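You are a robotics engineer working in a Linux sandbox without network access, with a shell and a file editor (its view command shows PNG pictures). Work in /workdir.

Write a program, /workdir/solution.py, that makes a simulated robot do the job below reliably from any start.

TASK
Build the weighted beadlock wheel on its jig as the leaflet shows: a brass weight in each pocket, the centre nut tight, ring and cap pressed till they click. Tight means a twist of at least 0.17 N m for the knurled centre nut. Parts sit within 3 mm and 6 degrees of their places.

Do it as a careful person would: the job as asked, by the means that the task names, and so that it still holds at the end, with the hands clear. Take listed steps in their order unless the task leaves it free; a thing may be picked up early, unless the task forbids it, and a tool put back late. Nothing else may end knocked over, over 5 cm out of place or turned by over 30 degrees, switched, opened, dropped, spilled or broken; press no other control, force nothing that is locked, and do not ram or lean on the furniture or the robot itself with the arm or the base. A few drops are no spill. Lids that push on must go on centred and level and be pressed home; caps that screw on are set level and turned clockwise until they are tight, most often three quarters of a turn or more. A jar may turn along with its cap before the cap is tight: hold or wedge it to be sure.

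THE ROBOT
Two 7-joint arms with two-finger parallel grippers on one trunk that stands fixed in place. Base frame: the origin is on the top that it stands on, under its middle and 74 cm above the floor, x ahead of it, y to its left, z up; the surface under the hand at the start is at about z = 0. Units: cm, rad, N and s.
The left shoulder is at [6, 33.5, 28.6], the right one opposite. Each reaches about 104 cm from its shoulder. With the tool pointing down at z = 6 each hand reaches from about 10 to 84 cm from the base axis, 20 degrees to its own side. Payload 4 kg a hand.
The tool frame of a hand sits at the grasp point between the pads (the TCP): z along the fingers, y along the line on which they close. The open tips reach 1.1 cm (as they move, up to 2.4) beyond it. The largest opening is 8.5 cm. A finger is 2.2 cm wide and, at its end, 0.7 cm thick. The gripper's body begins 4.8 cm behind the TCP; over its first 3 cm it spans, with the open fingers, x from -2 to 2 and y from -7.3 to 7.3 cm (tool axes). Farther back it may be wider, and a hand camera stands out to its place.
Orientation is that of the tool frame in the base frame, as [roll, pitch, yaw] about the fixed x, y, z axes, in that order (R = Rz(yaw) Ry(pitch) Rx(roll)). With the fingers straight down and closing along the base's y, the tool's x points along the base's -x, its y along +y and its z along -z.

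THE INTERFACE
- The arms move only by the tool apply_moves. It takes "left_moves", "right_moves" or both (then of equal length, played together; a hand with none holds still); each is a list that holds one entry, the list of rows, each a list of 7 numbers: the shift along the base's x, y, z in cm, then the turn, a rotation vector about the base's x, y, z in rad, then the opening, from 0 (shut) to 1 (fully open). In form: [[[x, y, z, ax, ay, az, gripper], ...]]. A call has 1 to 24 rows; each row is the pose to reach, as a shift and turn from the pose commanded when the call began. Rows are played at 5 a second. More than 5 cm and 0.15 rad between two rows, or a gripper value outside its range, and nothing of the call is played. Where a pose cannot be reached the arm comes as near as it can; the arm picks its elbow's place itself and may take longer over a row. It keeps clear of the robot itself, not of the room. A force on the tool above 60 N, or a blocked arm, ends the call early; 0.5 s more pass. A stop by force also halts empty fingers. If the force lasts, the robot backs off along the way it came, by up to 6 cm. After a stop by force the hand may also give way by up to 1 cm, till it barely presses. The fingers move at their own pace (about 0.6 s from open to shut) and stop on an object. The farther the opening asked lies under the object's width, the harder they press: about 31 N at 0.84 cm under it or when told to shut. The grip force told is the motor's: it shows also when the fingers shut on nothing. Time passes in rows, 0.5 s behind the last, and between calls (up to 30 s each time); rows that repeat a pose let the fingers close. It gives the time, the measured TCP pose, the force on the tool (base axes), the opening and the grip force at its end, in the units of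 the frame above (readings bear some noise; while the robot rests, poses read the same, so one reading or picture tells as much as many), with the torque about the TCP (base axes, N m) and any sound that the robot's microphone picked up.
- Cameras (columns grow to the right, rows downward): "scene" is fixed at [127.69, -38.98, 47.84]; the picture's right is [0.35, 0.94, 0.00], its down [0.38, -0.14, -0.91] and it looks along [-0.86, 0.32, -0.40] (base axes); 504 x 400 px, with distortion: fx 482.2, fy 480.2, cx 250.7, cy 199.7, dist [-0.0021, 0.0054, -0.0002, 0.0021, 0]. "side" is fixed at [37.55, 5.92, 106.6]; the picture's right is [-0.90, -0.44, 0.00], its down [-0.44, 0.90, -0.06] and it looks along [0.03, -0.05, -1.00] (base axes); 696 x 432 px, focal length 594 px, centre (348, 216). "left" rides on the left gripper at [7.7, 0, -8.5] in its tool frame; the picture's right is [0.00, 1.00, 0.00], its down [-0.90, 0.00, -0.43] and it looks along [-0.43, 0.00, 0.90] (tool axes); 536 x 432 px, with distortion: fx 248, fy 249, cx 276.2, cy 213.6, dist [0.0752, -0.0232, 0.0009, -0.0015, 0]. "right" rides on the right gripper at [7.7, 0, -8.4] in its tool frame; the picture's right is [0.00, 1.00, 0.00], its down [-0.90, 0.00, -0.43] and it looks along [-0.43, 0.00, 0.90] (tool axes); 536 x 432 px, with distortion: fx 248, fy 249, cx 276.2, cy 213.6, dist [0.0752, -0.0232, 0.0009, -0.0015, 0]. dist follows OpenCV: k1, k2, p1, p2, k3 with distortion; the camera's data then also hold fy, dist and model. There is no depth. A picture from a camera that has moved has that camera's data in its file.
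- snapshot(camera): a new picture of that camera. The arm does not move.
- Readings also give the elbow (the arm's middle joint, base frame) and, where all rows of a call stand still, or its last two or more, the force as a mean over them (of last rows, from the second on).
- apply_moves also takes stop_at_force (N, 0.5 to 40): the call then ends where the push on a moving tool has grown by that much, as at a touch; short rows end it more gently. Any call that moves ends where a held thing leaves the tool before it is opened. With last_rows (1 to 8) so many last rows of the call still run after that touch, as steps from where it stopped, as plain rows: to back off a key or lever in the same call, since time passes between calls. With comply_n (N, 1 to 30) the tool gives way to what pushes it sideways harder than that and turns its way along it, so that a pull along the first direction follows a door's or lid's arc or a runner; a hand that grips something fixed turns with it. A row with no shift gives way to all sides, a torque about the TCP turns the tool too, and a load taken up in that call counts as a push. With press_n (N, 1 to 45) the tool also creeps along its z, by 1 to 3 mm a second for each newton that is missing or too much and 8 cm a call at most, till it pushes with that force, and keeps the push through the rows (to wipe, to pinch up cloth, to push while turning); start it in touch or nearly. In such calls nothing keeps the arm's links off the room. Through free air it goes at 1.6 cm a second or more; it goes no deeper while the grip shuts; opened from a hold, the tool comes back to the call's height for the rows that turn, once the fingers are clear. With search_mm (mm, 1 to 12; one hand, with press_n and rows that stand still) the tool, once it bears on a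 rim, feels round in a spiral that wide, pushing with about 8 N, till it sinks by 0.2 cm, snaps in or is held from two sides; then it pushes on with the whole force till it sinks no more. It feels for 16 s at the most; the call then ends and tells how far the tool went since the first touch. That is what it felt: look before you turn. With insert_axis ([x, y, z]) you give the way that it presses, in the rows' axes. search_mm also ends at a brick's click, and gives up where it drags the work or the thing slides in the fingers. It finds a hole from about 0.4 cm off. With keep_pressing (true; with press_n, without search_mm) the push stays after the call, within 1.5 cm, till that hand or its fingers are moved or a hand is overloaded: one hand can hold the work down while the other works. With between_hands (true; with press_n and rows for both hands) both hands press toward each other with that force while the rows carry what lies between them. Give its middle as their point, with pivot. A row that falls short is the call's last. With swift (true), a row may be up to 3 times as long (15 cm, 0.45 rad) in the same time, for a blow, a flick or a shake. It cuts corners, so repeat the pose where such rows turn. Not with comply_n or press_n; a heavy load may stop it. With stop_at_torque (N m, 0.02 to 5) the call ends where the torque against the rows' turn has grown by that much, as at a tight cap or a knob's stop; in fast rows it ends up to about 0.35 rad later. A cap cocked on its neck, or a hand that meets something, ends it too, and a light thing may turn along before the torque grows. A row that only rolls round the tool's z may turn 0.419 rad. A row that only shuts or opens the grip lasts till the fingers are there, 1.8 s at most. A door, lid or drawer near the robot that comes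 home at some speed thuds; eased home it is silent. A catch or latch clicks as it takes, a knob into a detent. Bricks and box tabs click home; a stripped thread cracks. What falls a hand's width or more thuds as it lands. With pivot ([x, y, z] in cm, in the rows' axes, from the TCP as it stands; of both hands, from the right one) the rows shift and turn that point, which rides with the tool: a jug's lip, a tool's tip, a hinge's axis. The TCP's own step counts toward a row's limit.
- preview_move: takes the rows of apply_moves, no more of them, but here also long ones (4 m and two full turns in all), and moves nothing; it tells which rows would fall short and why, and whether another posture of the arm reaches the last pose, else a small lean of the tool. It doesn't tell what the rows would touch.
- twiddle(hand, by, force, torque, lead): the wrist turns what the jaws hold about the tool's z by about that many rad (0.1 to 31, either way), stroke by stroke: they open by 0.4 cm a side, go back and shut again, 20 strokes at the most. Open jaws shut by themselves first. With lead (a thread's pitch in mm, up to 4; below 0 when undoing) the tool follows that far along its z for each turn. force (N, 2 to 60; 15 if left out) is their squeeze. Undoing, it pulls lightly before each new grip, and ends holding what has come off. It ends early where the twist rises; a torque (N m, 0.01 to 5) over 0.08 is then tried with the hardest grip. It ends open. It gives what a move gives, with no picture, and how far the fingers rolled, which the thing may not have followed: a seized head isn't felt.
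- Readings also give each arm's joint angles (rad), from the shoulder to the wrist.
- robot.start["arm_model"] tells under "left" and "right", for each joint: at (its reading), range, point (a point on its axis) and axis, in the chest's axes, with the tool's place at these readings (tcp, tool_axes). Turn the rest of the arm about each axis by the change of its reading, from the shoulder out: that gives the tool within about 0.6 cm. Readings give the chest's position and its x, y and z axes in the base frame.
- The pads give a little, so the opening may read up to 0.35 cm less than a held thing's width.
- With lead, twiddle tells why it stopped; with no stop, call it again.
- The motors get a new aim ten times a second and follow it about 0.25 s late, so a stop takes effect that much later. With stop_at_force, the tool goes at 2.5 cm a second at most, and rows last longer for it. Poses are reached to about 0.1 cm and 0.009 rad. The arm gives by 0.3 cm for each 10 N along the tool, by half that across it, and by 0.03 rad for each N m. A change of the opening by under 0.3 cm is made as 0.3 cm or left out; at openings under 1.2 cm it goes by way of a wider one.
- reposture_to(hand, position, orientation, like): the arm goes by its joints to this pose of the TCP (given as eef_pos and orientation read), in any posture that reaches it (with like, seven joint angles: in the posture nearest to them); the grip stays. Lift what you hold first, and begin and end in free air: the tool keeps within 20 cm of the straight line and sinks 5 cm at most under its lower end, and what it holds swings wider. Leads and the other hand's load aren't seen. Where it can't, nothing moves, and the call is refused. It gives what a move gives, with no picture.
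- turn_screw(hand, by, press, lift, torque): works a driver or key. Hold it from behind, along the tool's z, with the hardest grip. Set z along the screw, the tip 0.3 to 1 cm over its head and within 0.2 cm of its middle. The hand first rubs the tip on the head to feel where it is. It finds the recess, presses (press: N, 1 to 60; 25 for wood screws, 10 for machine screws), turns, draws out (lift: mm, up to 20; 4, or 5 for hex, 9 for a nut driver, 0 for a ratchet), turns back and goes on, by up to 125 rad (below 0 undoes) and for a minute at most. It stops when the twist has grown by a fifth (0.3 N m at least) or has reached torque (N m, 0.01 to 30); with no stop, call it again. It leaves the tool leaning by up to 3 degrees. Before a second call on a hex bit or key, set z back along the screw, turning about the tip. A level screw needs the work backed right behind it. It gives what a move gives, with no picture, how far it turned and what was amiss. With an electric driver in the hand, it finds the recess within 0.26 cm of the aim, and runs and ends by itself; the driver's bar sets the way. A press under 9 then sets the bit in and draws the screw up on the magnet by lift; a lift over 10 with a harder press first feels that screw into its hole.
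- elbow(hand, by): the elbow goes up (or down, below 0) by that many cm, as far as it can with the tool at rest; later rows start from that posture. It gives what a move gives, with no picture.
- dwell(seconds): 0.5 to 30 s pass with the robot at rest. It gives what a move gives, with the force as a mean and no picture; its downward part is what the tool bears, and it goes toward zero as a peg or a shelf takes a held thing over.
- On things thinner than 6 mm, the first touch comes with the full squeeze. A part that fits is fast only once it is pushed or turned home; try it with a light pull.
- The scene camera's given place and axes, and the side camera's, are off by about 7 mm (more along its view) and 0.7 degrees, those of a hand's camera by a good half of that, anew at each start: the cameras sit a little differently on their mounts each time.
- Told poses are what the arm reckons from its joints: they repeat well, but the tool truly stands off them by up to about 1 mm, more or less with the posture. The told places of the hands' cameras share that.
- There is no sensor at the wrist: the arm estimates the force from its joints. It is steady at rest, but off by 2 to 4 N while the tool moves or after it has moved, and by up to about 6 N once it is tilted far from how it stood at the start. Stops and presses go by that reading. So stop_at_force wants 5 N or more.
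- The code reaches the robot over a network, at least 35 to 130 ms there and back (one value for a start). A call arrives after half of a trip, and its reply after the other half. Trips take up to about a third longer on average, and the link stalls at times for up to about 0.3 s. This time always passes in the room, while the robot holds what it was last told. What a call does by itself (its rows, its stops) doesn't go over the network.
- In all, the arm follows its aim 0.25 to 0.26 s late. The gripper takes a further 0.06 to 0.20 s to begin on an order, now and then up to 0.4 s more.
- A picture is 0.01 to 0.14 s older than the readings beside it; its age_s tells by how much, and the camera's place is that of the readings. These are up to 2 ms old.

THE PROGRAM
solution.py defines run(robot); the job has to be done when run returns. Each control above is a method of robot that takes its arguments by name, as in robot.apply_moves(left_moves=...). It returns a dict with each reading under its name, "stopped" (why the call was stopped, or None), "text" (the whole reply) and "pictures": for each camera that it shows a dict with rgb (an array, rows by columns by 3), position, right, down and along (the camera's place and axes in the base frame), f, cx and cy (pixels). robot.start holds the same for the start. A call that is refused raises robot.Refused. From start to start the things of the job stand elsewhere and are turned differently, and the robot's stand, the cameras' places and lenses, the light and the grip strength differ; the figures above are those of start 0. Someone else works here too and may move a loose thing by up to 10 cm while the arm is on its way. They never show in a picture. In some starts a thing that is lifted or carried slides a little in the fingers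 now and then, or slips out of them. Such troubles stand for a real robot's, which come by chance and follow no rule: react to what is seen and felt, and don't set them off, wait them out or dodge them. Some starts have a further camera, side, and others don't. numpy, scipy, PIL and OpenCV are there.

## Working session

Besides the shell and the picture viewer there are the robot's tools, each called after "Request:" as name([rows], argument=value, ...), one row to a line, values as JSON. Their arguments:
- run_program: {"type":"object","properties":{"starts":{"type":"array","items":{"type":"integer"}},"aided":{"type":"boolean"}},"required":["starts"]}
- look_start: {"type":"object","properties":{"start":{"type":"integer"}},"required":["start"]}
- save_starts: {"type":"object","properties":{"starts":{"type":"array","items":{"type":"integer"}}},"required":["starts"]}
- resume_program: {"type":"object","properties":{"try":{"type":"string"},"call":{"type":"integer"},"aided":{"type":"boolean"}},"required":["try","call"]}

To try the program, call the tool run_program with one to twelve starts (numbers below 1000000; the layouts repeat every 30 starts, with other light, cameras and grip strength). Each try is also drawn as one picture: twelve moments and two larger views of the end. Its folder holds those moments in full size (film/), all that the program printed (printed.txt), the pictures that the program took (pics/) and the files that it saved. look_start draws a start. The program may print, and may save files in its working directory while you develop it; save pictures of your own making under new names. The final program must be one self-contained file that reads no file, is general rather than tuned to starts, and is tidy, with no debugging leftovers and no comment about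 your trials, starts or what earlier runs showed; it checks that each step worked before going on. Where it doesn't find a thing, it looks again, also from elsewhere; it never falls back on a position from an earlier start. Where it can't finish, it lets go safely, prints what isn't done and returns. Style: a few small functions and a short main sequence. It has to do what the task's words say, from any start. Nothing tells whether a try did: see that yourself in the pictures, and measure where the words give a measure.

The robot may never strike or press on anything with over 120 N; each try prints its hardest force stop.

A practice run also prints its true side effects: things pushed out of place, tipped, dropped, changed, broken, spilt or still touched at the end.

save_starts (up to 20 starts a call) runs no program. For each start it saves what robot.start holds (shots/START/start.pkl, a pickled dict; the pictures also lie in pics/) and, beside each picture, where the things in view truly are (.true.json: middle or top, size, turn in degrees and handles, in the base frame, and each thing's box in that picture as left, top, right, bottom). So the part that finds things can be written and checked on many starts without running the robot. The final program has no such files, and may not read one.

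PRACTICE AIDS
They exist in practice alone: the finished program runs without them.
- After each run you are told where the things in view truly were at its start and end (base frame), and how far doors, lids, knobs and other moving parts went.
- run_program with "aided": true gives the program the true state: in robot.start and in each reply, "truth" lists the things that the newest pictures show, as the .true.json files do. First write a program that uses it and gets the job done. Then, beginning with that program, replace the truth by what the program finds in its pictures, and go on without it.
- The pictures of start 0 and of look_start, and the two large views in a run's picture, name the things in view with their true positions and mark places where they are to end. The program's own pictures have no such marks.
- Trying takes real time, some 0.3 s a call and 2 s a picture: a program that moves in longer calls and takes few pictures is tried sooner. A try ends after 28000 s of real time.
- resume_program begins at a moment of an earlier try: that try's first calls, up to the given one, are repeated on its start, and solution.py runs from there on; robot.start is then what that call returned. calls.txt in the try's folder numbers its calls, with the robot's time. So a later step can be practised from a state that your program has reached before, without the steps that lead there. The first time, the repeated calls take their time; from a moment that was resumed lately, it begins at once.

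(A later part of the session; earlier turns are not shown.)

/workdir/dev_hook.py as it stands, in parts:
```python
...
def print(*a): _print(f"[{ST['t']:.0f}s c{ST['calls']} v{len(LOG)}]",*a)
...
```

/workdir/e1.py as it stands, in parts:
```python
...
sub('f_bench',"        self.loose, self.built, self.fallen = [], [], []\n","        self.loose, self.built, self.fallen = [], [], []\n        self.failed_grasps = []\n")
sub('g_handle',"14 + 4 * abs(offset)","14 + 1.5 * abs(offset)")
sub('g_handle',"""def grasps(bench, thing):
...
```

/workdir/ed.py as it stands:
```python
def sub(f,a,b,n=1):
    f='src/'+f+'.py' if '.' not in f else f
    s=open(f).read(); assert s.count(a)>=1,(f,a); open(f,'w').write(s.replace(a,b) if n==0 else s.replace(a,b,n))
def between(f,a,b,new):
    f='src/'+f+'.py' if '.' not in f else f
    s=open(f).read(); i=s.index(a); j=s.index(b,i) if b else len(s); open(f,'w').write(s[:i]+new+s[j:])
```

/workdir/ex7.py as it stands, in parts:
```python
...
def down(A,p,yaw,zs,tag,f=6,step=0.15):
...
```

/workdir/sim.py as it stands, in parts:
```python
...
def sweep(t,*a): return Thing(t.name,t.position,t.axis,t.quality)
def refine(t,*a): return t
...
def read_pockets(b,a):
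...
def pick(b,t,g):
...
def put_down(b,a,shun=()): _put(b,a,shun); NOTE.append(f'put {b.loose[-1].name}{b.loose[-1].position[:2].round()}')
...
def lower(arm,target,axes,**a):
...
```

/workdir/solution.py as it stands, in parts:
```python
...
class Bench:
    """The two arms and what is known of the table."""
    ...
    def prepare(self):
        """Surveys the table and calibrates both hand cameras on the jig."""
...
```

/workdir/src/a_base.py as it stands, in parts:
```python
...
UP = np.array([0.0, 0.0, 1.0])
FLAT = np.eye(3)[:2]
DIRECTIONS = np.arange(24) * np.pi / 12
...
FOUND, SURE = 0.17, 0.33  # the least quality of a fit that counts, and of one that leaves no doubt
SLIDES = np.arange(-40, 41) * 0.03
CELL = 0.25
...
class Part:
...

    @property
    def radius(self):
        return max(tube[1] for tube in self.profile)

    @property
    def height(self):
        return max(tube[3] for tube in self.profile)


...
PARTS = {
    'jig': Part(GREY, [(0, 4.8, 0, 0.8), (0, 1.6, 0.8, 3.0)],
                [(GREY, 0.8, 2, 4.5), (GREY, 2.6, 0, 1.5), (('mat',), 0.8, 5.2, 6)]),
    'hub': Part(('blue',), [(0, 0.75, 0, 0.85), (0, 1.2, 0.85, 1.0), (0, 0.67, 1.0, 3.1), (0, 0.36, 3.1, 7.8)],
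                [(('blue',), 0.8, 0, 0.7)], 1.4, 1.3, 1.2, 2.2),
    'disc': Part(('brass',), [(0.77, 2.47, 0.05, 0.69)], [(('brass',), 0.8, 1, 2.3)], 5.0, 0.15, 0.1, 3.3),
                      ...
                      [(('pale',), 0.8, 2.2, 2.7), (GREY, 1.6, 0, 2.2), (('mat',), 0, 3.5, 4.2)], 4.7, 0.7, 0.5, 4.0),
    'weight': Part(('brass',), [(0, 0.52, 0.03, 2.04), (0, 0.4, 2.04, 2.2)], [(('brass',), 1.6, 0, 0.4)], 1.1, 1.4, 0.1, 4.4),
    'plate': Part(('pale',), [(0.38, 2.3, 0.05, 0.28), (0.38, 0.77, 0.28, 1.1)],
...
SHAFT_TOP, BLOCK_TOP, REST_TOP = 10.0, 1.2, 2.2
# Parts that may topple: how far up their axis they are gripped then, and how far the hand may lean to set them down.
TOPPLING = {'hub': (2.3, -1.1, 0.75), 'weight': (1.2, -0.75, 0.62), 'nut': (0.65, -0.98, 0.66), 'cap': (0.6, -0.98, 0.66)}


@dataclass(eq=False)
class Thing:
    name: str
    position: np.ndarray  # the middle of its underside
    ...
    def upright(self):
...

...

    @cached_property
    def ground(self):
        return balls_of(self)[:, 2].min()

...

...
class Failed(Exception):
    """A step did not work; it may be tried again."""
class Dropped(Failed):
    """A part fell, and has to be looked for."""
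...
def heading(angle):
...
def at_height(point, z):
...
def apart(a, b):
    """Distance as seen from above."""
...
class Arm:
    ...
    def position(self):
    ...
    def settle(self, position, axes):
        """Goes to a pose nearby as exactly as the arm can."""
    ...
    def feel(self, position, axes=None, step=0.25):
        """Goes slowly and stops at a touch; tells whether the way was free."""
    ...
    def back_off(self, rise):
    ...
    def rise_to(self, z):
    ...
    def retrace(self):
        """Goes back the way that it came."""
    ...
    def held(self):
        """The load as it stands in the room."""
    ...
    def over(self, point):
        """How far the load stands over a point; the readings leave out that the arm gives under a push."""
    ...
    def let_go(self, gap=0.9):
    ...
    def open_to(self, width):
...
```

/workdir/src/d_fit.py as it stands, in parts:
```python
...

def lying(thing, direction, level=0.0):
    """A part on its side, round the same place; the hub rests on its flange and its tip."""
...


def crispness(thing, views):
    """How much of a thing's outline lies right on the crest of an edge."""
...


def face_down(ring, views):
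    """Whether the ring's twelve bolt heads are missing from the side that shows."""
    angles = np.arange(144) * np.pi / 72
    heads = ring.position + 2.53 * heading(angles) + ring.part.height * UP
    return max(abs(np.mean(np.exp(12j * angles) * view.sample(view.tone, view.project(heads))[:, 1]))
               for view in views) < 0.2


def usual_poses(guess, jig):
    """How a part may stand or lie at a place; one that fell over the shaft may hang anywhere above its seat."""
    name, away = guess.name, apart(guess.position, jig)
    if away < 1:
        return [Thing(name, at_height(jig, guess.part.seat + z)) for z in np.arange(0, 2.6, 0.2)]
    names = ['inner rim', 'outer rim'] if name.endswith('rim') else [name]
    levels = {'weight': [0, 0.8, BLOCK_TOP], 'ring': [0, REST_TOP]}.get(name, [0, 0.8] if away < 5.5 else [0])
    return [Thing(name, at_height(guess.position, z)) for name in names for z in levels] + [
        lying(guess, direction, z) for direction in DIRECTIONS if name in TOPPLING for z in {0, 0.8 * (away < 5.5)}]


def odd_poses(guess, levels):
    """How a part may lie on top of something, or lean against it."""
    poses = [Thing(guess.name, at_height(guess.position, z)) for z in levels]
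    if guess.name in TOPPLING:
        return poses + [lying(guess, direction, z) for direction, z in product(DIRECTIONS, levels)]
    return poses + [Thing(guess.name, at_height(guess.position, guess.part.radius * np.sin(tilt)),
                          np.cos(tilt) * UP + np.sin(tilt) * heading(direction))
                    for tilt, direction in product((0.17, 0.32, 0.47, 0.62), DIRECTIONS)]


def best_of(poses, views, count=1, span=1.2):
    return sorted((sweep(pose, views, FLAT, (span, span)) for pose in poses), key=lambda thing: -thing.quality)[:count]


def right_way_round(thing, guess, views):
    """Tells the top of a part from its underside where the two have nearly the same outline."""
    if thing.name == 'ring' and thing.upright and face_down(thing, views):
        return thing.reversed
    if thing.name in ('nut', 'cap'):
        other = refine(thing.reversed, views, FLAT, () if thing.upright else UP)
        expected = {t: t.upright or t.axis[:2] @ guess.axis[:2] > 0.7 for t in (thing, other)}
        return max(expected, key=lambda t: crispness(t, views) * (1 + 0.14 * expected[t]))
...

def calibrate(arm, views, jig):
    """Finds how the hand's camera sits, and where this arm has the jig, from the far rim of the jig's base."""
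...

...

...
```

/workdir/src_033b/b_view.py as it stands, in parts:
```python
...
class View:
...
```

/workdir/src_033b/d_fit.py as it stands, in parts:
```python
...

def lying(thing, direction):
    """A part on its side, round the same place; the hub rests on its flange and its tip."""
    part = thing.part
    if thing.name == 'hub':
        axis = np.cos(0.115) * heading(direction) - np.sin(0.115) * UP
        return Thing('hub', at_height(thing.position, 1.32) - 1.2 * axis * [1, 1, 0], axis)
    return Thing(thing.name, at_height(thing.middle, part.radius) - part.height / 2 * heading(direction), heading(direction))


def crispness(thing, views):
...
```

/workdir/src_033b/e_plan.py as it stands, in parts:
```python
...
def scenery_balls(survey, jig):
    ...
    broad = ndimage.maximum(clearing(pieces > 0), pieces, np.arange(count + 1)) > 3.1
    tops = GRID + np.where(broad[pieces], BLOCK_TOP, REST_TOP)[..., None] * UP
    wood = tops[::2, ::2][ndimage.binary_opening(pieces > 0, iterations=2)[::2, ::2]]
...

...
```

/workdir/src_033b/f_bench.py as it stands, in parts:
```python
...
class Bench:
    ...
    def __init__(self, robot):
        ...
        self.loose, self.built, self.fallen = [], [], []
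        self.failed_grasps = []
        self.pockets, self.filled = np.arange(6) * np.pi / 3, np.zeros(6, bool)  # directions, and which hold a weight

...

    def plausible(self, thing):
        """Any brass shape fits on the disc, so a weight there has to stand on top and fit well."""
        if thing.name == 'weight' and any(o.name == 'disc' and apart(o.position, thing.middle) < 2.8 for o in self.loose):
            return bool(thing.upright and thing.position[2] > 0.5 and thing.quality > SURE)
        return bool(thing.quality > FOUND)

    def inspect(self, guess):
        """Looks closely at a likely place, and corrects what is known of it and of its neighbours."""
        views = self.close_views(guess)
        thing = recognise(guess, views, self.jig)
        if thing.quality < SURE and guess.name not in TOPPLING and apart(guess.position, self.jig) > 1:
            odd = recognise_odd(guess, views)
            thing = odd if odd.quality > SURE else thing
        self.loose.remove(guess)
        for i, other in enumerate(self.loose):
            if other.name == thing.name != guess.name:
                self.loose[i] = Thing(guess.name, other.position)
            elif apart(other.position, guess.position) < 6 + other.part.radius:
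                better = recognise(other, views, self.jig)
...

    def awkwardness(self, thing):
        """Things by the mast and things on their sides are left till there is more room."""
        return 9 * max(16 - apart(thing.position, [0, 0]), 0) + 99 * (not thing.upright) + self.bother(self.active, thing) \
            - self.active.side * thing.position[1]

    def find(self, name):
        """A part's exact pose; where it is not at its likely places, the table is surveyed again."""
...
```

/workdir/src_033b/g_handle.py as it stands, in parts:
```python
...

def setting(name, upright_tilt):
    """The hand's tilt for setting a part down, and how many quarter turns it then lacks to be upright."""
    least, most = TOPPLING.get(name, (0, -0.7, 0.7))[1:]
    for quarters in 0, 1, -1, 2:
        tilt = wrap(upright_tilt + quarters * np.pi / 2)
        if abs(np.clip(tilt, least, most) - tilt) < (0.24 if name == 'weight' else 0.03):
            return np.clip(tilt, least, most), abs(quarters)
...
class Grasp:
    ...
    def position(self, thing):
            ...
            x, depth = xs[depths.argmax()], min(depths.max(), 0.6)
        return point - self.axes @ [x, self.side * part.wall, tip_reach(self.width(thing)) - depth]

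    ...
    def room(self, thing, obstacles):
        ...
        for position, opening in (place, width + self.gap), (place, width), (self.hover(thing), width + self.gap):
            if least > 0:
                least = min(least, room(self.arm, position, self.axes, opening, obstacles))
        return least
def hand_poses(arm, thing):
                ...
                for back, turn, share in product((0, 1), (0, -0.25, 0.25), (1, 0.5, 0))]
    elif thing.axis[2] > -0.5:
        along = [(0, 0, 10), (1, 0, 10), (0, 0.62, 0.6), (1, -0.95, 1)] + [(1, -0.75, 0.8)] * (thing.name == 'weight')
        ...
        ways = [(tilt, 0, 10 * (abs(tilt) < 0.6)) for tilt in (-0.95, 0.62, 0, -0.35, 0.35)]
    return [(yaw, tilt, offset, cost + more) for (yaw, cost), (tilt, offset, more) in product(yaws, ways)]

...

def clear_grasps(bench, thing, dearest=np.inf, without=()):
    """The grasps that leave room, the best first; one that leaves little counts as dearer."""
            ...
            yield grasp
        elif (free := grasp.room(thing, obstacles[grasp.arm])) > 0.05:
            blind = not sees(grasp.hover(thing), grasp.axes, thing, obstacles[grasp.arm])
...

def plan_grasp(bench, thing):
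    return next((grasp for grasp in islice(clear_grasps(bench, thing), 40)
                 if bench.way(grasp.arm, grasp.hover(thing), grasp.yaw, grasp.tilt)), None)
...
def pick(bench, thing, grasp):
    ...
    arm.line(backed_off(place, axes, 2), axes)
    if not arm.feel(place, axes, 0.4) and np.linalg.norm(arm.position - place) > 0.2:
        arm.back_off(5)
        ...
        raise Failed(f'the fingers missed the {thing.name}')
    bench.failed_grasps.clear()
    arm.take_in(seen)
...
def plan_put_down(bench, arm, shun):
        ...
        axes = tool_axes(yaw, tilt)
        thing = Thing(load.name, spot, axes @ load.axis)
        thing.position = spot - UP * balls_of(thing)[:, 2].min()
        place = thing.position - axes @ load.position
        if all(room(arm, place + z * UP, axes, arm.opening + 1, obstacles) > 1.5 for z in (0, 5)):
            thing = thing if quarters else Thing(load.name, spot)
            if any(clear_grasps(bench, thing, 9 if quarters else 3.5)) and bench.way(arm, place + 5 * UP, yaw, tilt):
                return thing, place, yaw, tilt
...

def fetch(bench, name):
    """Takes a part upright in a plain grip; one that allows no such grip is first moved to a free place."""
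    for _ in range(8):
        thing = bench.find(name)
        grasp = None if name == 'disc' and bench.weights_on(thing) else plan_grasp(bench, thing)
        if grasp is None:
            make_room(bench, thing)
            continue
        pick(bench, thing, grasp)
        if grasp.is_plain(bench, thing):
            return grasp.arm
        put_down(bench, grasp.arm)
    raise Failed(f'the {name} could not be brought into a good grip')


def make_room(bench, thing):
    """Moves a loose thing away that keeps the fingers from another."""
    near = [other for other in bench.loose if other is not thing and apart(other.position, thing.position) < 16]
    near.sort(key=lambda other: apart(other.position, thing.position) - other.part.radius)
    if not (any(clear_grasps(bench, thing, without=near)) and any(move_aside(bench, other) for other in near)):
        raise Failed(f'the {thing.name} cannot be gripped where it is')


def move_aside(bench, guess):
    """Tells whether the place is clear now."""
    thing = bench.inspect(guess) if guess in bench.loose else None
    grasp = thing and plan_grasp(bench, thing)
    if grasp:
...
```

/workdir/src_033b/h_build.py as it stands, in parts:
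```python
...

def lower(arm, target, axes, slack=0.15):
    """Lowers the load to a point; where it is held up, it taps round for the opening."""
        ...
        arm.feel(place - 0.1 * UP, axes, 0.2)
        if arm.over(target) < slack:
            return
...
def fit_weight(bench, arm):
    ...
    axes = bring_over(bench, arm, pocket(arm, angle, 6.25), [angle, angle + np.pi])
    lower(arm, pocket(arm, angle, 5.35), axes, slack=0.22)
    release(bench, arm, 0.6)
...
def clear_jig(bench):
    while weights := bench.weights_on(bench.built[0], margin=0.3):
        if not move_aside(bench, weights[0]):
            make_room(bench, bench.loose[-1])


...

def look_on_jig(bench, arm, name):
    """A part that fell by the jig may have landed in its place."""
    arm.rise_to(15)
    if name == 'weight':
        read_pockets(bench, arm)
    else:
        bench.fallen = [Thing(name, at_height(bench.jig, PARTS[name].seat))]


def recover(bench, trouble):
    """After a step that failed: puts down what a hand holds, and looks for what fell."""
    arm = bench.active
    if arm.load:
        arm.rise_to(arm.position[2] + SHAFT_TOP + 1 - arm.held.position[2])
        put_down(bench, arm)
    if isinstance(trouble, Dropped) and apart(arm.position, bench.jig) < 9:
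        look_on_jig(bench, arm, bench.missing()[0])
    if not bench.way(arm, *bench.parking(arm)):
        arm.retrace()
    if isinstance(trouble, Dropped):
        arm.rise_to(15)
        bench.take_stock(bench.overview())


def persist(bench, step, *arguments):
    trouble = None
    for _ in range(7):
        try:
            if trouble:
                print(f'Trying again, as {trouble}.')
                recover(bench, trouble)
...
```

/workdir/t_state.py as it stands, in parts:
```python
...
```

```bash
cd /workdir; cat > t_e.py <<'E'
from ed import *
A,D,P,F,G,H='a_base','d_fit','e_plan','f_bench','g_handle','h_build'
between(D,"def face_down(","def calibrate",'''def face_down(ring, views):
    """Whether the ring's twelve bolt heads are missing from the side that shows."""
    angles = np.arange(144) * np.pi / 72
    heads = ring.middle + 2.53 * heading(angles) + 0.25 * UP
    return max(abs(np.mean(np.exp(12j * angles) * view.sample(view.tone, view.project(heads))[:, 1]))
               for view in views) < 0.15


def resting(name, place, levels):
    """A part upright, and if it may topple also on its side, at some heights."""
    poses = [Thing(name, at_height(place, z)) for z in levels]
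    return poses + [lying(pose, direction) for pose in poses for direction in DIRECTIONS if name in TOPPLING]


def usual_poses(guess, jig):
    """How a part may stand or lie at a place; one that fell over the jig may hang on the shaft or lie on the wheel."""
    name, away = guess.name, apart(guess.position, jig)
    if away < 0.5:
        radius, levels = PERCHES.get(name, (0, ()))
        return [Thing(name, at_height(jig, guess.part.seat + z)) for z in np.arange(0, 2.6, 0.2)] + [
            pose for place in jig + radius * heading(DIRECTIONS[::2]) for pose in resting(name, place, levels)]
    names = ['inner rim', 'outer rim'] if name.endswith('rim') else [name]
    levels = {'weight': [0.8, BLOCK_TOP], 'ring': [REST_TOP]}.get(name, [])
    place = guess.position if name == 'hub' else guess.middle
    return [guess] + [Thing(name, at_height(place, z)) for z in levels] + [
        pose for name in names for pose in resting(name, place, [0, 0.8] if away < 5.5 else [0])]


def odd_poses(guess, level):
    """How a part may lie on top of something, or lean against it."""
    return resting(guess.name, guess.middle, level + np.arange(0.4, 2.5, 0.4)) + [
        Thing(guess.name, at_height(guess.middle, level + guess.part.radius * np.sin(tilt)),
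              np.cos(tilt) * UP + np.sin(tilt) * heading(direction))
        for tilt, direction in product((0.17, 0.32, 0.47, 0.62), DIRECTIONS) if guess.name not in TOPPLING]


def best_of(poses, views, count=1):
    return sorted((sweep(pose, views, FLAT, (1.2, 1.2)) for pose in poses), key=lambda thing: -thing.quality)[:count]


def right_way_round(thing, guess, views):
    """Tells the top of a part from its underside where the two have nearly the same outline."""
    if thing.name == 'ring' and not thing.leaning:
        return thing if face_down(thing, views) == thing.upturned else thing.reversed
    if thing.name in ('nut', 'cap'):
        other = refine(thing.reversed, views, FLAT, () if thing.upright else UP)
        expected = {t: t.upright or t.axis[:2] @ guess.axis[:2] > 0.7 for t in (thing, other)}
        return max(expected, key=lambda t: crispness(t, views) * (1 + 0.14 * expected[t]))
    return thing


def recognise(guess, views, jig):
    """The part and pose that best explain close views of a place."""
    thing, = best_of(best_of(usual_poses(guess, jig), views), views)
    return right_way_round(refine(thing, views, FLAT, () if thing.upright else UP), guess, views)


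def recognise_odd(guess, views):
    """As recognise, for a part that fell or was pushed onto something."""
    poses = odd_poses(guess, guess.part.seat - 0.7 if guess.on_wheel else 0)
    things = [refine(pose, views, np.eye(3), FLAT if pose.name not in TOPPLING else () if pose.upright else UP)
              for pose in best_of(poses, views, 4)]
    thing = max(things, key=lambda thing: thing.quality)
    thing = refine(Thing(thing.name, thing.position), views, np.eye(3)) if thing.upright else thing
    return right_way_round(thing, guess, views)


''')
between(D,"def lying(","def crispness",'''def lying(thing, direction):
    """A standing part laid on its side; the hub rests on its flange and its tip."""
    part, along = thing.part, heading(direction)
    if thing.name == 'hub':
        return Thing('hub', thing.position + 1.32 * UP - 1.2 * along, np.cos(0.115) * along - np.sin(0.115) * UP)
    return Thing(thing.name, thing.position + part.radius * UP - part.height / 2 * along, along)


''')
between(A,"# Parts that may topple","\n\n@dataclass(eq=False)","""TOPPLING = 'hub', 'weight', 'nut', 'cap'
# How far up its axis a part is gripped that lies the wrong way, and how far the hand may lean to set it down.
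RIGHTING = {'hub': (2.3, -1.1, 0.75), 'weight': (1.2, -0.75, 0.62), 'nut': (0.65, -0.98, 0.66),
            'cap': (0.6, -0.98, 0.66), 'ring': (0.27, -0.7, 0.7)}
# Where a small part may come to rest on the wheel: how far from the shaft, and at which heights.
PERCHES = {'weight': (1.4, (5.8, 6.6)), 'nut': (4.3, (8.15,)), 'cap': (4.3, (8.15,))}
""")
sub(A,"""    @cached_property
    def ground(self):""","""    @property
    def on_wheel(self):
        return self.ground > 3.1

    @cached_property
    def ground(self):""")

# bench
sub(F,"        self.failed_grasps = []\n","        self.failed_grasps, self.disturbed = [], False\n")
between(F,"    def plausible(","        self.loose.remove(guess)",'''    def plausible(self, thing):
        """Other parts mimic a part on the wheel, and a weight on the disc, so there it has to fit well."""
        if thing.name == 'weight' and any(o.name == 'disc' and apart(o.position, thing.middle) < 2.8 for o in self.loose):
            return bool(thing.ground > 0.5 and thing.quality > SURE)
        if thing.name == 'weight' and apart(thing.middle, self.jig) < 3 and thing.on_wheel:
            return bool(thing.ground > 5.5 and thing.quality > SURE + 0.05)
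        if thing.name in PERCHES and apart(thing.middle, self.jig) < 3 and thing.on_wheel:
            return bool(apart(thing.middle, self.jig) < 0.4 and thing.quality > SURE)
        return bool(thing.quality > FOUND)

    def inspect(self, guess):
        """Looks closely at a likely place, and corrects what is known of it and of its neighbours."""
        views = self.close_views(guess)
        thing = recognise(guess, views, self.jig)
        if (self.disturbed or thing.quality < SURE) and not (thing.on_wheel and thing.name in TOPPLING):
            odd = recognise_odd(thing if thing.quality > FOUND else guess, views)
            thing = odd if odd.quality > max(SURE, 1.2 * thing.quality) else thing
''')
between(F,"    def awkwardness(","    def find(",'''    def awkwardness(self, thing):
        """What lies on the wheel goes first; what is by the mast or on its side is left till there is more room."""
        return 9 * max(16 - apart(thing.position, [0, 0]), 0) + 99 * (not thing.upright) - 999 * thing.on_wheel \\
            + self.bother(self.active, thing) - self.active.side * thing.position[1]

''')
sub(P,"BLOCK_TOP, REST_TOP)[..., None] * UP","BLOCK_TOP, REST_TOP - 0.3)[..., None] * UP")

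# handling
between(G,"def setting(","    for quarters in",'''def setting(name, upright_tilt):
    """The hand's tilt for setting a part down, and how many quarter turns it then lacks to be upright."""
    if name == 'ring' and abs(upright_tilt) > 2:
        return -1.25, 1  # on its edge and a little beyond, so that it sinks over face up
    least, most = RIGHTING.get(name, (0, -0.7, 0.7))[1:]
''')
between(G,"        part = thing.part\n        if thing.upright or thing.leaning:","        return point - self.axes",'''        part, tilt = thing.part, self.upright_tilt(thing)
        if thing.upright or thing.leaning:
            x, depth = self.offset + 0.7 * np.clip(tilt / 0.5, -1, 1), 0
            if thing.name == 'ring' and (thing.leaning or thing.ground > REST_TOP - 0.4):
                depth = 0.35 if thing.leaning else 0.2  # a thin ring with air under it tips over in a shallow grip
            point = thing.position + thing.axis * max(part.tip, part.floor + corner(tilt, x))
        elif self.by_ends(thing):
            point, x = thing.middle, self.offset + 0.7 * np.clip(self.tilt / 0.5, -1, 1)
            depth = (part.radius - 0.12 - corner(self.tilt, x)) / np.cos(self.tilt)
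        elif thing.name == 'ring':
            point, x, depth = at_height(thing.position, thing.ground), 0.95, -corner(self.tilt, 0.95) / np.cos(self.tilt)
        else:
            hold, xs = RIGHTING[thing.name][0] + self.offset, np.linspace(-0.7, 0.7, 29)
            point, (tilt, quarters) = thing.position + thing.axis * hold, setting(thing.name, tilt)
            heights = point[2] - thing.ground - 0.1, (hold - part.floor, part.radius - 0.1, part.height - hold - 0.1)[quarters]
            depths = np.min([(z - corner(t, xs)) / np.cos(t) for t, z in zip((self.tilt, tilt), heights)], 0)
            x, depth = xs[depths.argmax()], min(depths.max(), 0.6)
''')
sub(A,""",
            'cap': (0.6, -0.98, 0.66), 'ring': (0.27, -0.7, 0.7)}""",""", 'cap': (0.6, -0.98, 0.66)}""")
sub(G,"            if least > 0:\n","            if least > TIGHT:\n")
between(G,"    elif thing.axis[2] > -0.5:","    return [(yaw, tilt, offset, cost + more)",'''    elif not thing.upturned:
        along = [(0, 0.62, 0, 0.6), (1, -0.95, 0, 1)] + [(1, -0.75, 0, 0.8)] * (thing.name == 'weight')
        along += [(back, tilt, offset, 10 + 5 * abs(tilt) + offset) for back in (0, 1) for tilt in (0, -0.3, 0.3)
                  for offset in {0, 0.9 * (thing.name == 'hub')}]
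        across = [(0, offset) for offset in (0, -0.5, 0.5, -0.9, 0.9)] + [(tilt, 0) for tilt in (-0.5, -0.25, 0.25, 0.5)]
        return [(direction + np.pi * back, *way) for back, *way in along] + [
            (direction + turn, tilt, offset, 14 + 1.5 * abs(offset) + 4 * abs(tilt))
            for turn in (-np.pi / 2, np.pi / 2) for tilt, offset in across if thing.name != 'hub']
    elif thing.name == 'ring':
        ways = [(0.7, 0, 0)]
    else:
        ways = [(tilt, 0, 10 * (abs(tilt) < 0.6)) for tilt in (-0.95, 0.62, 0, -0.35, 0.35)]
''')
sub(G,"def clear_grasps(bench, thing, dearest=np.inf, without=()):","def clear_grasps(bench, thing, dearest=np.inf, without=(), least=0.05):")
sub(G,"obstacles[grasp.arm])) > 0.05:","obstacles[grasp.arm])) > least:")
sub(G,"""def plan_grasp(bench, thing):
    return next((grasp for grasp in islice(clear_grasps(bench, thing), 40)""","""def plan_grasp(bench, thing, least=0.05):
    return next((grasp for grasp in islice(clear_grasps(bench, thing, least=least), 40)""")
sub(A,"SLIDES = ","TIGHT = -0.35  # the overlap with the generous shapes of its neighbours at which a last grasp is still felt for\nSLIDES = ")
between(G,"    if not arm.feel(place, axes, 0.4) and","    bench.failed_grasps.clear()",'''    if arm.feel(place, axes, 0.4):
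        arm.settle(place, axes)
    elif np.linalg.norm(arm.position - place) > 0.2 + 0.2 * thing.leaning:
        arm.back_off(5)
        raise Failed(f'the fingers met something beside the {thing.name}')
    arm.open_to(0)
    if abs(arm.opening - width + 0.05) > 0.3:
        arm.let_go()
        arm.back_off(5)
        raise Dropped(f'the fingers missed the {thing.name}')
''')
between(G,"        thing = Thing(load.name, spot, axes @ load.axis)","        place = thing.position",'''        thing = Thing(load.name, spot, axes @ load.axis)
        thing = Thing(load.name, spot - UP * thing.ground, thing.axis)
''')
sub(G,"""            thing = thing if quarters else Thing(load.name, spot)
""","""            if not quarters or load.name == 'ring':
                thing, quarters = Thing(load.name, spot - 2.5 * quarters * heading(yaw)), 0
""")
between(G,"def fetch(","def move_aside",'''def fetch(bench, name):
    """Takes a part upright in a plain grip; one that allows no such grip is first moved to a free place."""
    for _ in range(8):
        thing = bench.find(name)
        if grasp := get_at(bench, thing):
            pick(bench, thing, grasp)
            if grasp.is_plain(bench, thing):
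                return grasp.arm
            put_down(bench, grasp.arm)
    raise Failed(f'the {name} could not be brought into a good grip')


def get_at(bench, thing):
    """A grasp for a thing; None if another thing was in the way and has now been moved aside."""
    burdened = thing.name == 'disc' and bench.weights_on(thing)
    if not burdened and (grasp := plan_grasp(bench, thing)):
        return grasp
    near = [other for other in bench.loose if other is not thing and apart(other.position, thing.position) < 16]
    near.sort(key=lambda other: apart(other.position, thing.position) - other.part.radius)
    if any(clear_grasps(bench, thing, without=near)) and any(move_aside(bench, other) for other in near):
        return None
    if not burdened and (grasp := plan_grasp(bench, thing, least=TIGHT)):
        return grasp
    raise Failed(f'the {thing.name} cannot be gripped where it is')


''')
between(G,"def move_aside",None,'''def move_aside(bench, guess, plan=plan_grasp):
    """Tells whether the place is clear now."""
    thing = bench.inspect(guess) if guess in bench.loose else None
    grasp = thing and plan(bench, thing)
    if grasp:
        pick(bench, thing, grasp)
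        put_down(bench, grasp.arm, shun=[thing.position])
    return bool(grasp or not thing)
''')
sub(H,"""        if not move_aside(bench, weights[0]):
            make_room(bench, bench.loose[-1])
""","""        move_aside(bench, weights[0], plan=get_at)
""")
sub(H,"def lower(arm, target, axes, slack=0.15):","def lower(arm, target, axes):")
sub(H,"        if arm.over(target) < slack:","        if arm.over(target) < arm.load.part.slack:")
sub(H,"axes, slack=0.22)","axes)")
sub(A,"1.1, 1.4, 0.1, 4.4),","1.1, 1.4, 0.1, 4.4, slack=0.22),")
between(H,"def look_on_jig(","def persist",'''def look_on_jig(bench, arm, name):
    """A part that fell by the jig may have landed in its place, or on top of the wheel."""
    guess = Thing(name, at_height(bench.jig, PARTS[name].seat))
    if name != 'weight':
        bench.fallen = [guess]
    else:
        bench.loose.append(guess)
        if not bench.inspect(guess):
            read_pockets(bench, arm)


def recover(bench, trouble):
    """After a step that failed: puts down what a hand holds, and looks for what fell."""
    arm, bench.disturbed = bench.active, True
    if arm.load:
        arm.rise_to(arm.position[2] + SHAFT_TOP + 1 - arm.held.position[2])
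        put_down(bench, arm)
    by_jig = bench.jig is not None and apart(arm.position, bench.jig) < 9
    if isinstance(trouble, Dropped) and by_jig:
        arm.rise_to(15)
    if not bench.way(arm, *bench.parking(arm)):
        arm.retrace()
    if isinstance(trouble, Dropped):
        arm.rise_to(15)
        bench.take_stock(bench.overview())
        if by_jig:
            look_on_jig(bench, arm, bench.missing()[0])


''')
E
python t_e.py; grep -n "ground\|make_room" src/*.py dev_hook.py sim.py | cut -c1-150; timeout 300 python sim.py 0 3 7 12 2>&1 | tail -8
```

```text
src/a_base.py:114:        return self.ground > 3.1
src/a_base.py:117:    def ground(self):
src/f_bench.py:154:            return bool(thing.ground > 0.5 and thing.quality > SURE)
src/f_bench.py:156:            return bool(thing.ground > 5.5 and thing.quality > SURE + 0.05)
src/g_handle.py:53:            if thing.name == 'ring' and (thing.leaning or thing.ground > REST_TOP - 0.4):
src/g_handle.py:60:            point, x, depth = at_height(thing.position, thing.ground), 0.95, -corner(self.tilt, 0.95) / np.cos(self.tilt)
src/g_handle.py:64:            heights = point[2] - thing.ground - 0.1, (hold - part.floor, part.radius - 0.1, part.height - hold - 0.1)[quarters]
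src/g_handle.py:216:        thing = Thing(load.name, spot - UP * thing.ground, thing.axis)
== 0 [45.03 -4.49] The wheel is built.
   put weight[ 46. -14.] | weight[ 9. -0.]r t0.2 o0 g1.1 | put weight[18. -2.] | cap[85.  6.]l t-0.5 o0 g1.1 | put cap[60.  0.] | 682s cpu 13
== 3 [20.59  0.  ] The wheel is built.
   weight[23.  1.]r t0 o-0.55 g1.1 | put weight[ 16. -10.] | plate[ 4. 24.]r t0.35 o0 g1.1 | put plate[30. 18.] | 800s cpu 18
== 7 [20.42 -4.99] The wheel is built.
   disc[ 21. -42.]r t0.35 o0 g1.1 | put disc[ 22. -20.] | weight[21. 35.]l t0.35 o0 g1.1 | put weight[22. 26.] | weight[24. 32.]l t0.35 o0 g1.1 | put weight[26.  4.] | weight[7. 2.]r t0.5 o0 g1.1 | put weight[26.  4.] | outer rim[  8. -20.]l t-0.2 o0 g1.1 | put outer rim[ 16. -18.] | nut[ 18. -31.]l t0.2 o0 g1.1 | put nut[ 20. -16.] | 864s cpu 17
== 12 [30.56  0.06] The wheel is built.
   weight[32.  2.]r t0 o-0.55 g1.1 | put weight[44.  2.] | outer rim[ 21. -32.]r t0.35 o0 g1.1 | put outer rim[ 24. -24.] | 666s cpu 12
```

```bash
cd /workdir; cat > t_e.py <<'E'
from ed import *
A,D,P,F,G,H='a_base','d_fit','e_plan','f_bench','g_handle','h_build'
sub(F,"bool(thing.ground > 0.5 and thing.quality > SURE)","bool(thing.upright and thing.ground > 0.5 and thing.quality > SURE)")
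sub(A,"""    @property
    def upright(self):""","""    @property
    def bulk(self):
        \"\"\"As the middle, but for the hub in its thick end.\"\"\"
        return self.position + self.axis * min(self.part.height / 2, 1.2)

    @property
    def upright(self):""")
sub(D,"""    place = guess.position if name == 'hub' else guess.middle
    return [guess] + [Thing(name, at_height(place, z)) for z in levels] + [
        pose for name in names for pose in resting(name, place, [0, 0.8] if away < 5.5 else [0])]""","""    return [guess] + [Thing(name, at_height(guess.bulk, z)) for z in levels] + [
        pose for name in names for pose in resting(name, guess.bulk, [0, 0.8] if away < 5.5 else [0])]""")
sub(D,"resting(guess.name, guess.middle,","resting(guess.name, guess.bulk,")
sub(D,"at_height(guess.middle, level","at_height(guess.bulk, level")
sub(H,"""    by_jig = bench.jig is not None and apart(arm.position, bench.jig) < 9
    if isinstance(trouble, Dropped) and by_jig:
        arm.rise_to(15)
""","""    place = arm.position
""")
sub(H,"""        arm.rise_to(15)
        bench.take_stock(bench.overview())
        if by_jig:""","""        arm.feel(at_height(arm.position, max(arm.position[2], 15)), step=0.5)
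        bench.take_stock(bench.overview())
        if apart(place, bench.jig) < 9:""")
E
python t_e.py; cat > ex_flip.py <<'E'

def _run(robot):
    b=Bench(robot); b.prepare()
    put_down(b,fetch(b,'ring'))
    for k in range(4):
        try:
            t=b.find('ring')
            if t.upright: b.loose.remove(t); t=t.reversed; b.loose.append(t)
            g=plan_grasp(b,t); pick(b,t,g); print('TRUE',[(x['centre'],x['tilt']) for x in ST['truth'] if x['name']=='beadlock ring'])
            put_down(b,g.arm)
        except Failed as f: print('FAILED',f); recover(b,f)
    b.find('ring')
E
(cat src/*.py dev_hook.py ex_flip.py) > solution.py
```

```text
(no output)
```

Request:
run_program(starts=[216,211], aided=true)

```text
start 216: the program ran to its end; ended at 237 s after 116 calls; force stops 0; side effects: lock ring is still touched; picture: runs/036_start216/film.png
truly, at the start (base frame, cm): hex hub middle [32.9, -3.4, 3.9], turned -108.0 degrees; brass disc middle [22.1, -47.2, 0.4], turned 30.0 degrees; inner rim middle [14.2, -8.9, 0.9], turned 141.0 degrees; trail tyre middle [37.0, 24.6, 1.9], turned -135.0 degrees; retaining plate middle [36.2, -10.5, 0.6], turned -60.0 degrees; spoked outer rim middle [4.2, -13.8, 0.6], turned 31.0 degrees; brass weight middle [26.4, -7.4, 1.9], turned 170.0 degrees; brass weight middle [15.7, 0.3, 1.1], turned -22.0 degrees; brass weight middle [33.4, 9.1, 1.1], turned 3.0 degrees; brass weight middle [26.4, -13.2, 1.9], turned 111.0 degrees; brass weight middle [16.1, -15.8, 1.1], turned -134.0 degrees; brass weight middle [10.6, 6.0, 1.1], turned 115.0 degrees; beadlock ring middle [27.7, -31.1, 2.5], turned -105.0 degrees; knurled centre nut middle [36.3, -49.8, 0.8], turned -24.0 degrees; hub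 cap middle [37.5, -27.8, 0.6], turned -16.0 degrees; leaflet middle [56.4, -18.0, 13.3], turned -83.0 degrees
truly, at the end (base frame, cm): hex hub middle [32.9, -3.4, 3.9], turned -108.0 degrees; brass disc middle [22.1, -47.2, 0.4], turned 30.0 degrees; inner rim middle [14.2, -8.9, 0.9], turned 141.0 degrees; trail tyre middle [37.0, 24.6, 1.9], turned -135.0 degrees; retaining plate middle [36.2, -10.5, 0.6], turned -60.0 degrees; spoked outer rim middle [4.2, -13.8, 0.6], turned 31.0 degrees; brass weight middle [26.4, -7.4, 1.9], turned 170.0 degrees; brass weight middle [15.7, 0.3, 1.1], turned -22.0 degrees; brass weight middle [33.4, 9.1, 1.1], turned 3.0 degrees; brass weight middle [26.4, -13.2, 1.9], turned 111.0 degrees; brass weight middle [16.1, -15.8, 1.1], turned -134.0 degrees; brass weight middle [10.6, 6.0, 1.1], turned 115.0 degrees; beadlock ring middle [22.9, -20.1, 10.8], turned 124.0 degrees; knurled centre nut middle [36.3, -49.8, 0.8], turned -24.0 degrees; hub cap middle [37.5, -27.8, 0.6], turned -16.0 degrees; ring rest middle [28.7, -27.0, 1.1], turned -105.0 degrees

start 211: the program ran to its end; ended at 207 s after 111 calls; force stops 0; side effects: lock ring is still touched; picture: runs/036_start211/film.png
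truly, at the start (base frame, cm): hex hub middle [27.5, -23.0, 3.9], turned 37.0 degrees; brass disc middle [21.8, -9.6, 0.4], turned 115.0 degrees; inner rim middle [38.3, -21.7, 0.9], turned 73.0 degrees; trail tyre middle [46.9, 19.4, 1.9], turned 101.0 degrees; retaining plate middle [31.2, 21.7, 0.6], turned 92.0 degrees; spoked outer rim middle [26.7, -54.8, 0.6], turned 178.0 degrees; brass weight middle [26.1, 17.3, 1.1], turned 63.0 degrees; brass weight middle [11.2, 2.7, 1.1], turned -51.0 degrees; brass weight middle [35.6, -6.9, 1.1], turned -157.0 degrees; brass weight middle [41.1, -4.0, 1.1], turned -11.0 degrees; brass weight middle [43.9, -7.5, 1.1], turned -147.0 degrees; brass weight middle [43.8, -29.3, 1.1], turned 31.0 degrees; beadlock ring middle [35.1, -40.5, 2.5], turned -78.0 degrees; knurled centre nut middle [22.5, -24.1, 0.8], turned -131.0 degrees; hub cap middle [19.4, -42.4, 0.6], turned -81.0 degrees; weight block middle [29.2, 1.0, 0.6], turned -90.0 degrees
truly, at the end (base frame, cm): hex hub middle [27.5, -23.0, 3.9], turned 37.0 degrees; brass disc middle [21.8, -9.6, 0.4], turned 115.0 degrees; inner rim middle [38.3, -21.7, 0.9], turned 73.0 degrees; trail tyre middle [46.9, 19.4, 1.9], turned 101.0 degrees; retaining plate middle [31.2, 21.7, 0.6], turned 92.0 degrees; spoked outer rim middle [26.7, -54.8, 0.6], turned 178.0 degrees; brass weight middle [26.1, 17.3, 1.1], turned 63.0 degrees; brass weight middle [11.2, 2.7, 1.1], turned -51.0 degrees; brass weight middle [35.6, -6.9, 1.1], turned -157.0 degrees; brass weight middle [41.1, -4.0, 1.1], turned -11.0 degrees; brass weight middle [43.9, -7.5, 1.1], turned -147.0 degrees; brass weight middle [43.8, -29.3, 1.1], turned 31.0 degrees; beadlock ring middle [45.6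, -40.9, 10.8], turned -35.0 degrees; knurled centre nut middle [22.5, -24.1, 0.8], turned -131.0 degrees; hub cap middle [19.4, -42.4, 0.6], turned -81.0 degrees; ring rest middle [34.2, -36.4, 1.1], turned -78.0 degrees
```

```bash
cd /workdir; for s in 216 211; do echo == $s; awk '/inspect ring/{p=1} p' runs/036_start$s/log.txt | grep -v stock| cut -c1-200|head -50; done
```

```text
== 216
[162s c82 v34]   inspect ring[ 27.75 -31.  ] -> ring[ 27.66 -30.96   2.2 ] q0.58 err[-0.04  0.14 -0.05]
[183s c93 v36]   sight -0.03 q0.38 err[ 0.09  0.04 -0.05] T2 o5.69
[185s c94 v36]   picked left rel2.2 tilt0 off0 gap1.1 o5.69 load ring[ 0.03 -0.    1.9 ] ax[ 0.  0. -1.] q0.00
[198s c98 v36]     ~  l  [20.01, -22.01, 1.99] F [0.7, 0.2, 0.3] ['row 12: F'] 
[201s c100 v36]   put down ring[ 20. -22.   0.] q0.00
[208s c104 v38]   inspect ring[ 20. -22.] -> ring[ 20.03 -21.96   0.  ] q0.63 err[ 0.03  0.04 -0.05]
[232s c114 v40]   sight -0.06 q0.50 err[-0.07 -0.02 -0.05] o5.69
[233s c115 v40]   picked right rel-0.1 tilt0.7 off0 gap1.1 o5.69 load ring[ 0.63 -0.    1.72] ax[0.65 0.   0.76] q0.00
[233s c115 v40] TRUE [([19.9, -21.9, 0.3], 0)]
[233s c115 v40] FAILED there is no free place for the ring
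[236s c116 v40] Traceback (most recent call last):
  File "solution.py", line 1632, in _run
    put_down(b,g.arm)
    ~~~~~~~~^^^^^^^^^
  File "solution.py", line 1589, in g
    try: r=f(*a,**k)
           ~^^^^^^^^
  File "solution.py", line 1248, in put_down
    thing, place, yaw, tilt = plan_put_down(bench, arm, shun)
                              ~~~~~~~~~~~~~^^^^^^^^^^^^^^^^^^
  File "solution.py", line 1244, in plan_put_down
    raise Failed(f'there is no free place for the {load.name}')
<run_path>.Failed: there is no free place for the ring

During handling of the above exception, another exception occurred:

Traceback (most recent call last):
  File "solution.py", line 1612, in run
    try: _run(r)
         ~~~~^^^
  File "solution.py", line 1633, in _run
    except Failed as f: print('FAILED',f); recover(b,f)
                                           ~~~~~~~^^^^^
  File "solution.py", line 1502, in recover
    put_down(bench, arm)
    ~~~~~~~~^^^^^^^^^^^^
  File "solution.py", line 1589, in g
    try: r=f(*a,**k)
           ~^^^^^^^^
  File "solution.py", line 1248, in put_down
    thing, place, yaw, tilt = plan_put_down(bench, arm, shun)
                              ~~~~~~~~~~~~~^^^^^^^^^^^^^^^^^^
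  File "solution.py", line 1244, in plan_put_down
    raise Failed(f'there is no free place for the {load.name}')
<run_path>.Failed: there is no free place for the ring

[236s c116 v40] wall 235 cpu 16 MB 343
== 211
[164s c83 v34]   inspect ring[ 35.  -40.5] -> ring[ 35.08 -40.55   2.2 ] q0.62 err[-0.02 -0.05 -0.05]
[170s c90 v36]   sight -0.06 q0.64 err[-0.03 -0.04 -0.05] T1 o5.69
[172s c91 v36]   picked right rel-1.0 tilt0 off0 gap1.1 o5.69 load ring[-0.02  0.    1.83] ax[ 0. -0. -1.] q0.00
[179s c94 v36]     ~  r  [44.01, -38.04, 1.94] F [1.9, 0.4, 1.3] ['row 11: F'] 
[180s c95 v36]     ~  r  [44.05, -38.04, 1.95] F [2.5, 0.2, 1.9] ['row 3: F'] 
[183s c97 v36]   put down ring[ 44. -38.   0.] q0.00
[190s c101 v38]   inspect ring[ 44. -38.] -> ring[ 43.91 -38.07   0.  ] q0.64 err[-0.09 -0.07 -0.05]
[202s c109 v40]   sight -0.06 q0.59 err[-0.02  0.02 -0.05] o5.63
[204s c110 v40]   picked right rel-0.9 tilt0.7 off0 gap1.1 o5.63 load ring[0.65 0.   1.68] ax[ 0.65 -0.    0.76] q0.00
[204s c110 v40] TRUE [([43.9, -38.0, 0.3], 0)]
[204s c110 v40] FAILED there is no free place for the ring
[207s c111 v40] Traceback (most recent call last):
  File "solution.py", line 1632, in _run
    put_down(b,g.arm)
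    ~~~~~~~~^^^^^^^^^
  File "solution.py", line 1589, in g
    try: r=f(*a,**k)
           ~^^^^^^^^
  File "solution.py", line 1248, in put_down
    thing, place, yaw, tilt = plan_put_down(bench, arm, shun)
                              ~~~~~~~~~~~~~^^^^^^^^^^^^^^^^^^
  File "solution.py", line 1244, in plan_put_down
    raise Failed(f'there is no free place for the {load.name}')
<run_path>.Failed: there is no free place for the ring

During handling of the above exception, another exception occurred:

Traceback (most recent call last):
  File "solution.py", line 1612, in run
    try: _run(r)
         ~~~~^^^
  File "solution.py", line 1633, in _run
    except Failed as f: print('FAILED',f); recover(b,f)
                                           ~~~~~~~^^^^^
  File "solution.py", line 1502, in recover
    put_down(bench, arm)
    ~~~~~~~~^^^^^^^^^^^^
  File "solution.py", line 1589, in g
    try: r=f(*a,**k)
           ~^^^^^^^^
  File "solution.py", line 1248, in put_down
    thing, place, yaw, tilt = plan_put_down(bench, arm, shun)
                              ~~~~~~~~~~~~~^^^^^^^^^^^^^^^^^^
  File "solution.py", line 1244, in plan_put_down
    raise Failed(f'there is no free place for the {load.name}')
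<run_path>.Failed: there is no free place for the ring

[207s c111 v40] wall 201 cpu 15 MB 346
```

```bash
cd /workdir; sed -i 's/return -1.25, 1  #/return -1.15, 1  #/' src/g_handle.py; cat > t_a.py <<'E'
exec(open('t_state.py').read())
for s in 216,211,217,210,29,218:
    D=pickle.load(open(f'runs/033_start{s}/views.pkl','rb'))['checks']; R,B=state(f'runs/033_start{s}',min(D))
    B.loose=[t for t in B.loose if t.name in('nut','cap')]
    for a in B.arms:
        a.load=Thing('ring',np.array([.64,0,1.7]),np.array([.644,0,.765])); B.active=a; t0=time.time()
        try: t,p,y,ti=plan_put_down(B,a,()); print(s,a.hand,t.position,p,round(y,2),ti,round(time.time()-t0))
        except Failed as f: print(s,a.hand,f)
        a.load=None
E
python t_a.py; (cat src/*.py dev_hook.py ex_flip.py) > solution.py
```

```text
216 left [57.04 14.27  0.  ] [56.76 13.65  2.82] -2.0 -1.15 1
216 right [ 50.74 -64.16   0.  ] [ 51.08 -63.56   2.82] 1.04 -1.15 1
211 left [57.04 14.27  0.  ] [56.76 13.65  2.82] -2.0 -1.15 1
211 right [ 57.3 -52.4   0. ] [ 57.49 -51.74   2.82] 1.29 -1.15 1
217 left [57.3 52.4  0. ] [57.49 51.74  2.82] -1.29 -1.15 1
217 right [ 50.74 -64.16   0.  ] [ 51.08 -63.56   2.82] 1.04 -1.15 1Traceback (most recent call last):
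  File "/workdir/t_a.py", line 3, in <module>
    D=pickle.load(open(f'runs/033_start{s}/views.pkl','rb'))['checks']; R,B=state(f'runs/033_start{s}',min(D))
                                                                                                       ~~~^^^
ValueError: min() iterable argument is empty
```

Request:
run_program(starts=[216,211], aided=true)

```text
start 216: the program ran to its end; ended at 485 s after 229 calls; force stops 0; side effects: none; picture: runs/037_start216/film.png
truly, at the start (base frame, cm): hex hub middle [32.9, -3.4, 3.9], turned -108.0 degrees; brass disc middle [22.1, -47.2, 0.4], turned 30.0 degrees; inner rim middle [14.2, -8.9, 0.9], turned 141.0 degrees; trail tyre middle [37.0, 24.6, 1.9], turned -135.0 degrees; retaining plate middle [36.2, -10.5, 0.6], turned -60.0 degrees; spoked outer rim middle [4.2, -13.8, 0.6], turned 31.0 degrees; brass weight middle [26.4, -7.4, 1.9], turned 170.0 degrees; brass weight middle [15.7, 0.3, 1.1], turned -22.0 degrees; brass weight middle [33.4, 9.1, 1.1], turned 3.0 degrees; brass weight middle [26.4, -13.2, 1.9], turned 111.0 degrees; brass weight middle [16.1, -15.8, 1.1], turned -134.0 degrees; brass weight middle [10.6, 6.0, 1.1], turned 115.0 degrees; beadlock ring middle [27.7, -31.1, 2.5], turned -105.0 degrees; knurled centre nut middle [36.3, -49.8, 0.8], turned -24.0 degrees; hub cap middle [37.5, -27.8, 0.6], turned -16.0 degrees; leaflet middle [56.4, -18.0, 13.3], turned -83.0 degrees
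truly, at the end (base frame, cm): hex hub middle [32.9, -3.4, 3.9], turned -108.0 degrees; brass disc middle [22.1, -47.2, 0.4], turned 30.0 degrees; inner rim middle [14.2, -8.9, 0.9], turned 141.0 degrees; trail tyre middle [37.0, 24.6, 1.9], turned -135.0 degrees; retaining plate middle [36.2, -10.5, 0.6], turned -60.0 degrees; spoked outer rim middle [4.2, -13.8, 0.6], turned 31.0 degrees; brass weight middle [26.4, -7.4, 1.9], turned 170.0 degrees; brass weight middle [15.7, 0.3, 1.1], turned -22.0 degrees; brass weight middle [33.4, 9.1, 1.1], turned 3.0 degrees; brass weight middle [26.4, -13.2, 1.9], turned 111.0 degrees; brass weight middle [16.1, -15.8, 1.1], turned -134.0 degrees; brass weight middle [10.6, 6.0, 1.1], turned 115.0 degrees; beadlock ring middle [46.9, -73.1, 0.3], turned 148.0 degrees; knurled centre nut middle [36.3, -49.8, 0.8], turned -24.0 degrees; hub cap middle [37.5, -27.8, 0.6], turned -16.0 degrees

start 211: the program ran to its end; ended at 451 s after 221 calls; force stops 0; side effects: none; picture: runs/037_start211/film.png
truly, at the start (base frame, cm): hex hub middle [27.5, -23.0, 3.9], turned 37.0 degrees; brass disc middle [21.8, -9.6, 0.4], turned 115.0 degrees; inner rim middle [38.3, -21.7, 0.9], turned 73.0 degrees; trail tyre middle [46.9, 19.4, 1.9], turned 101.0 degrees; retaining plate middle [31.2, 21.7, 0.6], turned 92.0 degrees; spoked outer rim middle [26.7, -54.8, 0.6], turned 178.0 degrees; brass weight middle [26.1, 17.3, 1.1], turned 63.0 degrees; brass weight middle [11.2, 2.7, 1.1], turned -51.0 degrees; brass weight middle [35.6, -6.9, 1.1], turned -157.0 degrees; brass weight middle [41.1, -4.0, 1.1], turned -11.0 degrees; brass weight middle [43.9, -7.5, 1.1], turned -147.0 degrees; brass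 weight middle [43.8, -29.3, 1.1], turned 31.0 degrees; beadlock ring middle [35.1, -40.5, 2.5], turned -78.0 degrees; knurled centre nut middle [22.5, -24.1, 0.8], turned -131.0 degrees; hub cap middle [19.4, -42.4, 0.6], turned -81.0 degrees; weight block middle [29.2, 1.0, 0.6], turned -90.0 degrees
truly, at the end (base frame, cm): hex hub middle [27.5, -23.0, 3.9], turned 37.0 degrees; brass disc middle [21.8, -9.6, 0.4], turned 115.0 degrees; inner rim middle [38.3, -21.7, 0.9], turned 73.0 degrees; trail tyre middle [46.9, 19.4, 1.9], turned 101.0 degrees; retaining plate middle [31.2, 21.7, 0.6], turned 92.0 degrees; spoked outer rim middle [26.7, -54.8, 0.6], turned 178.0 degrees; brass weight middle [26.1, 17.3, 1.1], turned 63.0 degrees; brass weight middle [11.2, 2.7, 1.1], turned -51.0 degrees; brass weight middle [35.6, -6.9, 1.1], turned -157.0 degrees; brass weight middle [41.1, -4.0, 1.1], turned -11.0 degrees; brass weight middle [43.9, -7.5, 1.1], turned -147.0 degrees; brass weight middle [43.8, -29.3, 1.1], turned 31.0 degrees; beadlock ring middle [56.7, -63.7, 0.3], turned 161.0 degrees; knurled centre nut middle [22.5, -24.1, 0.8], turned -131.0 degrees; hub cap middle [19.4, -42.4, 0.6], turned -81.0 degrees; ring rest middle [34.2, -36.4, 1.1], turned -78.0 degrees
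```

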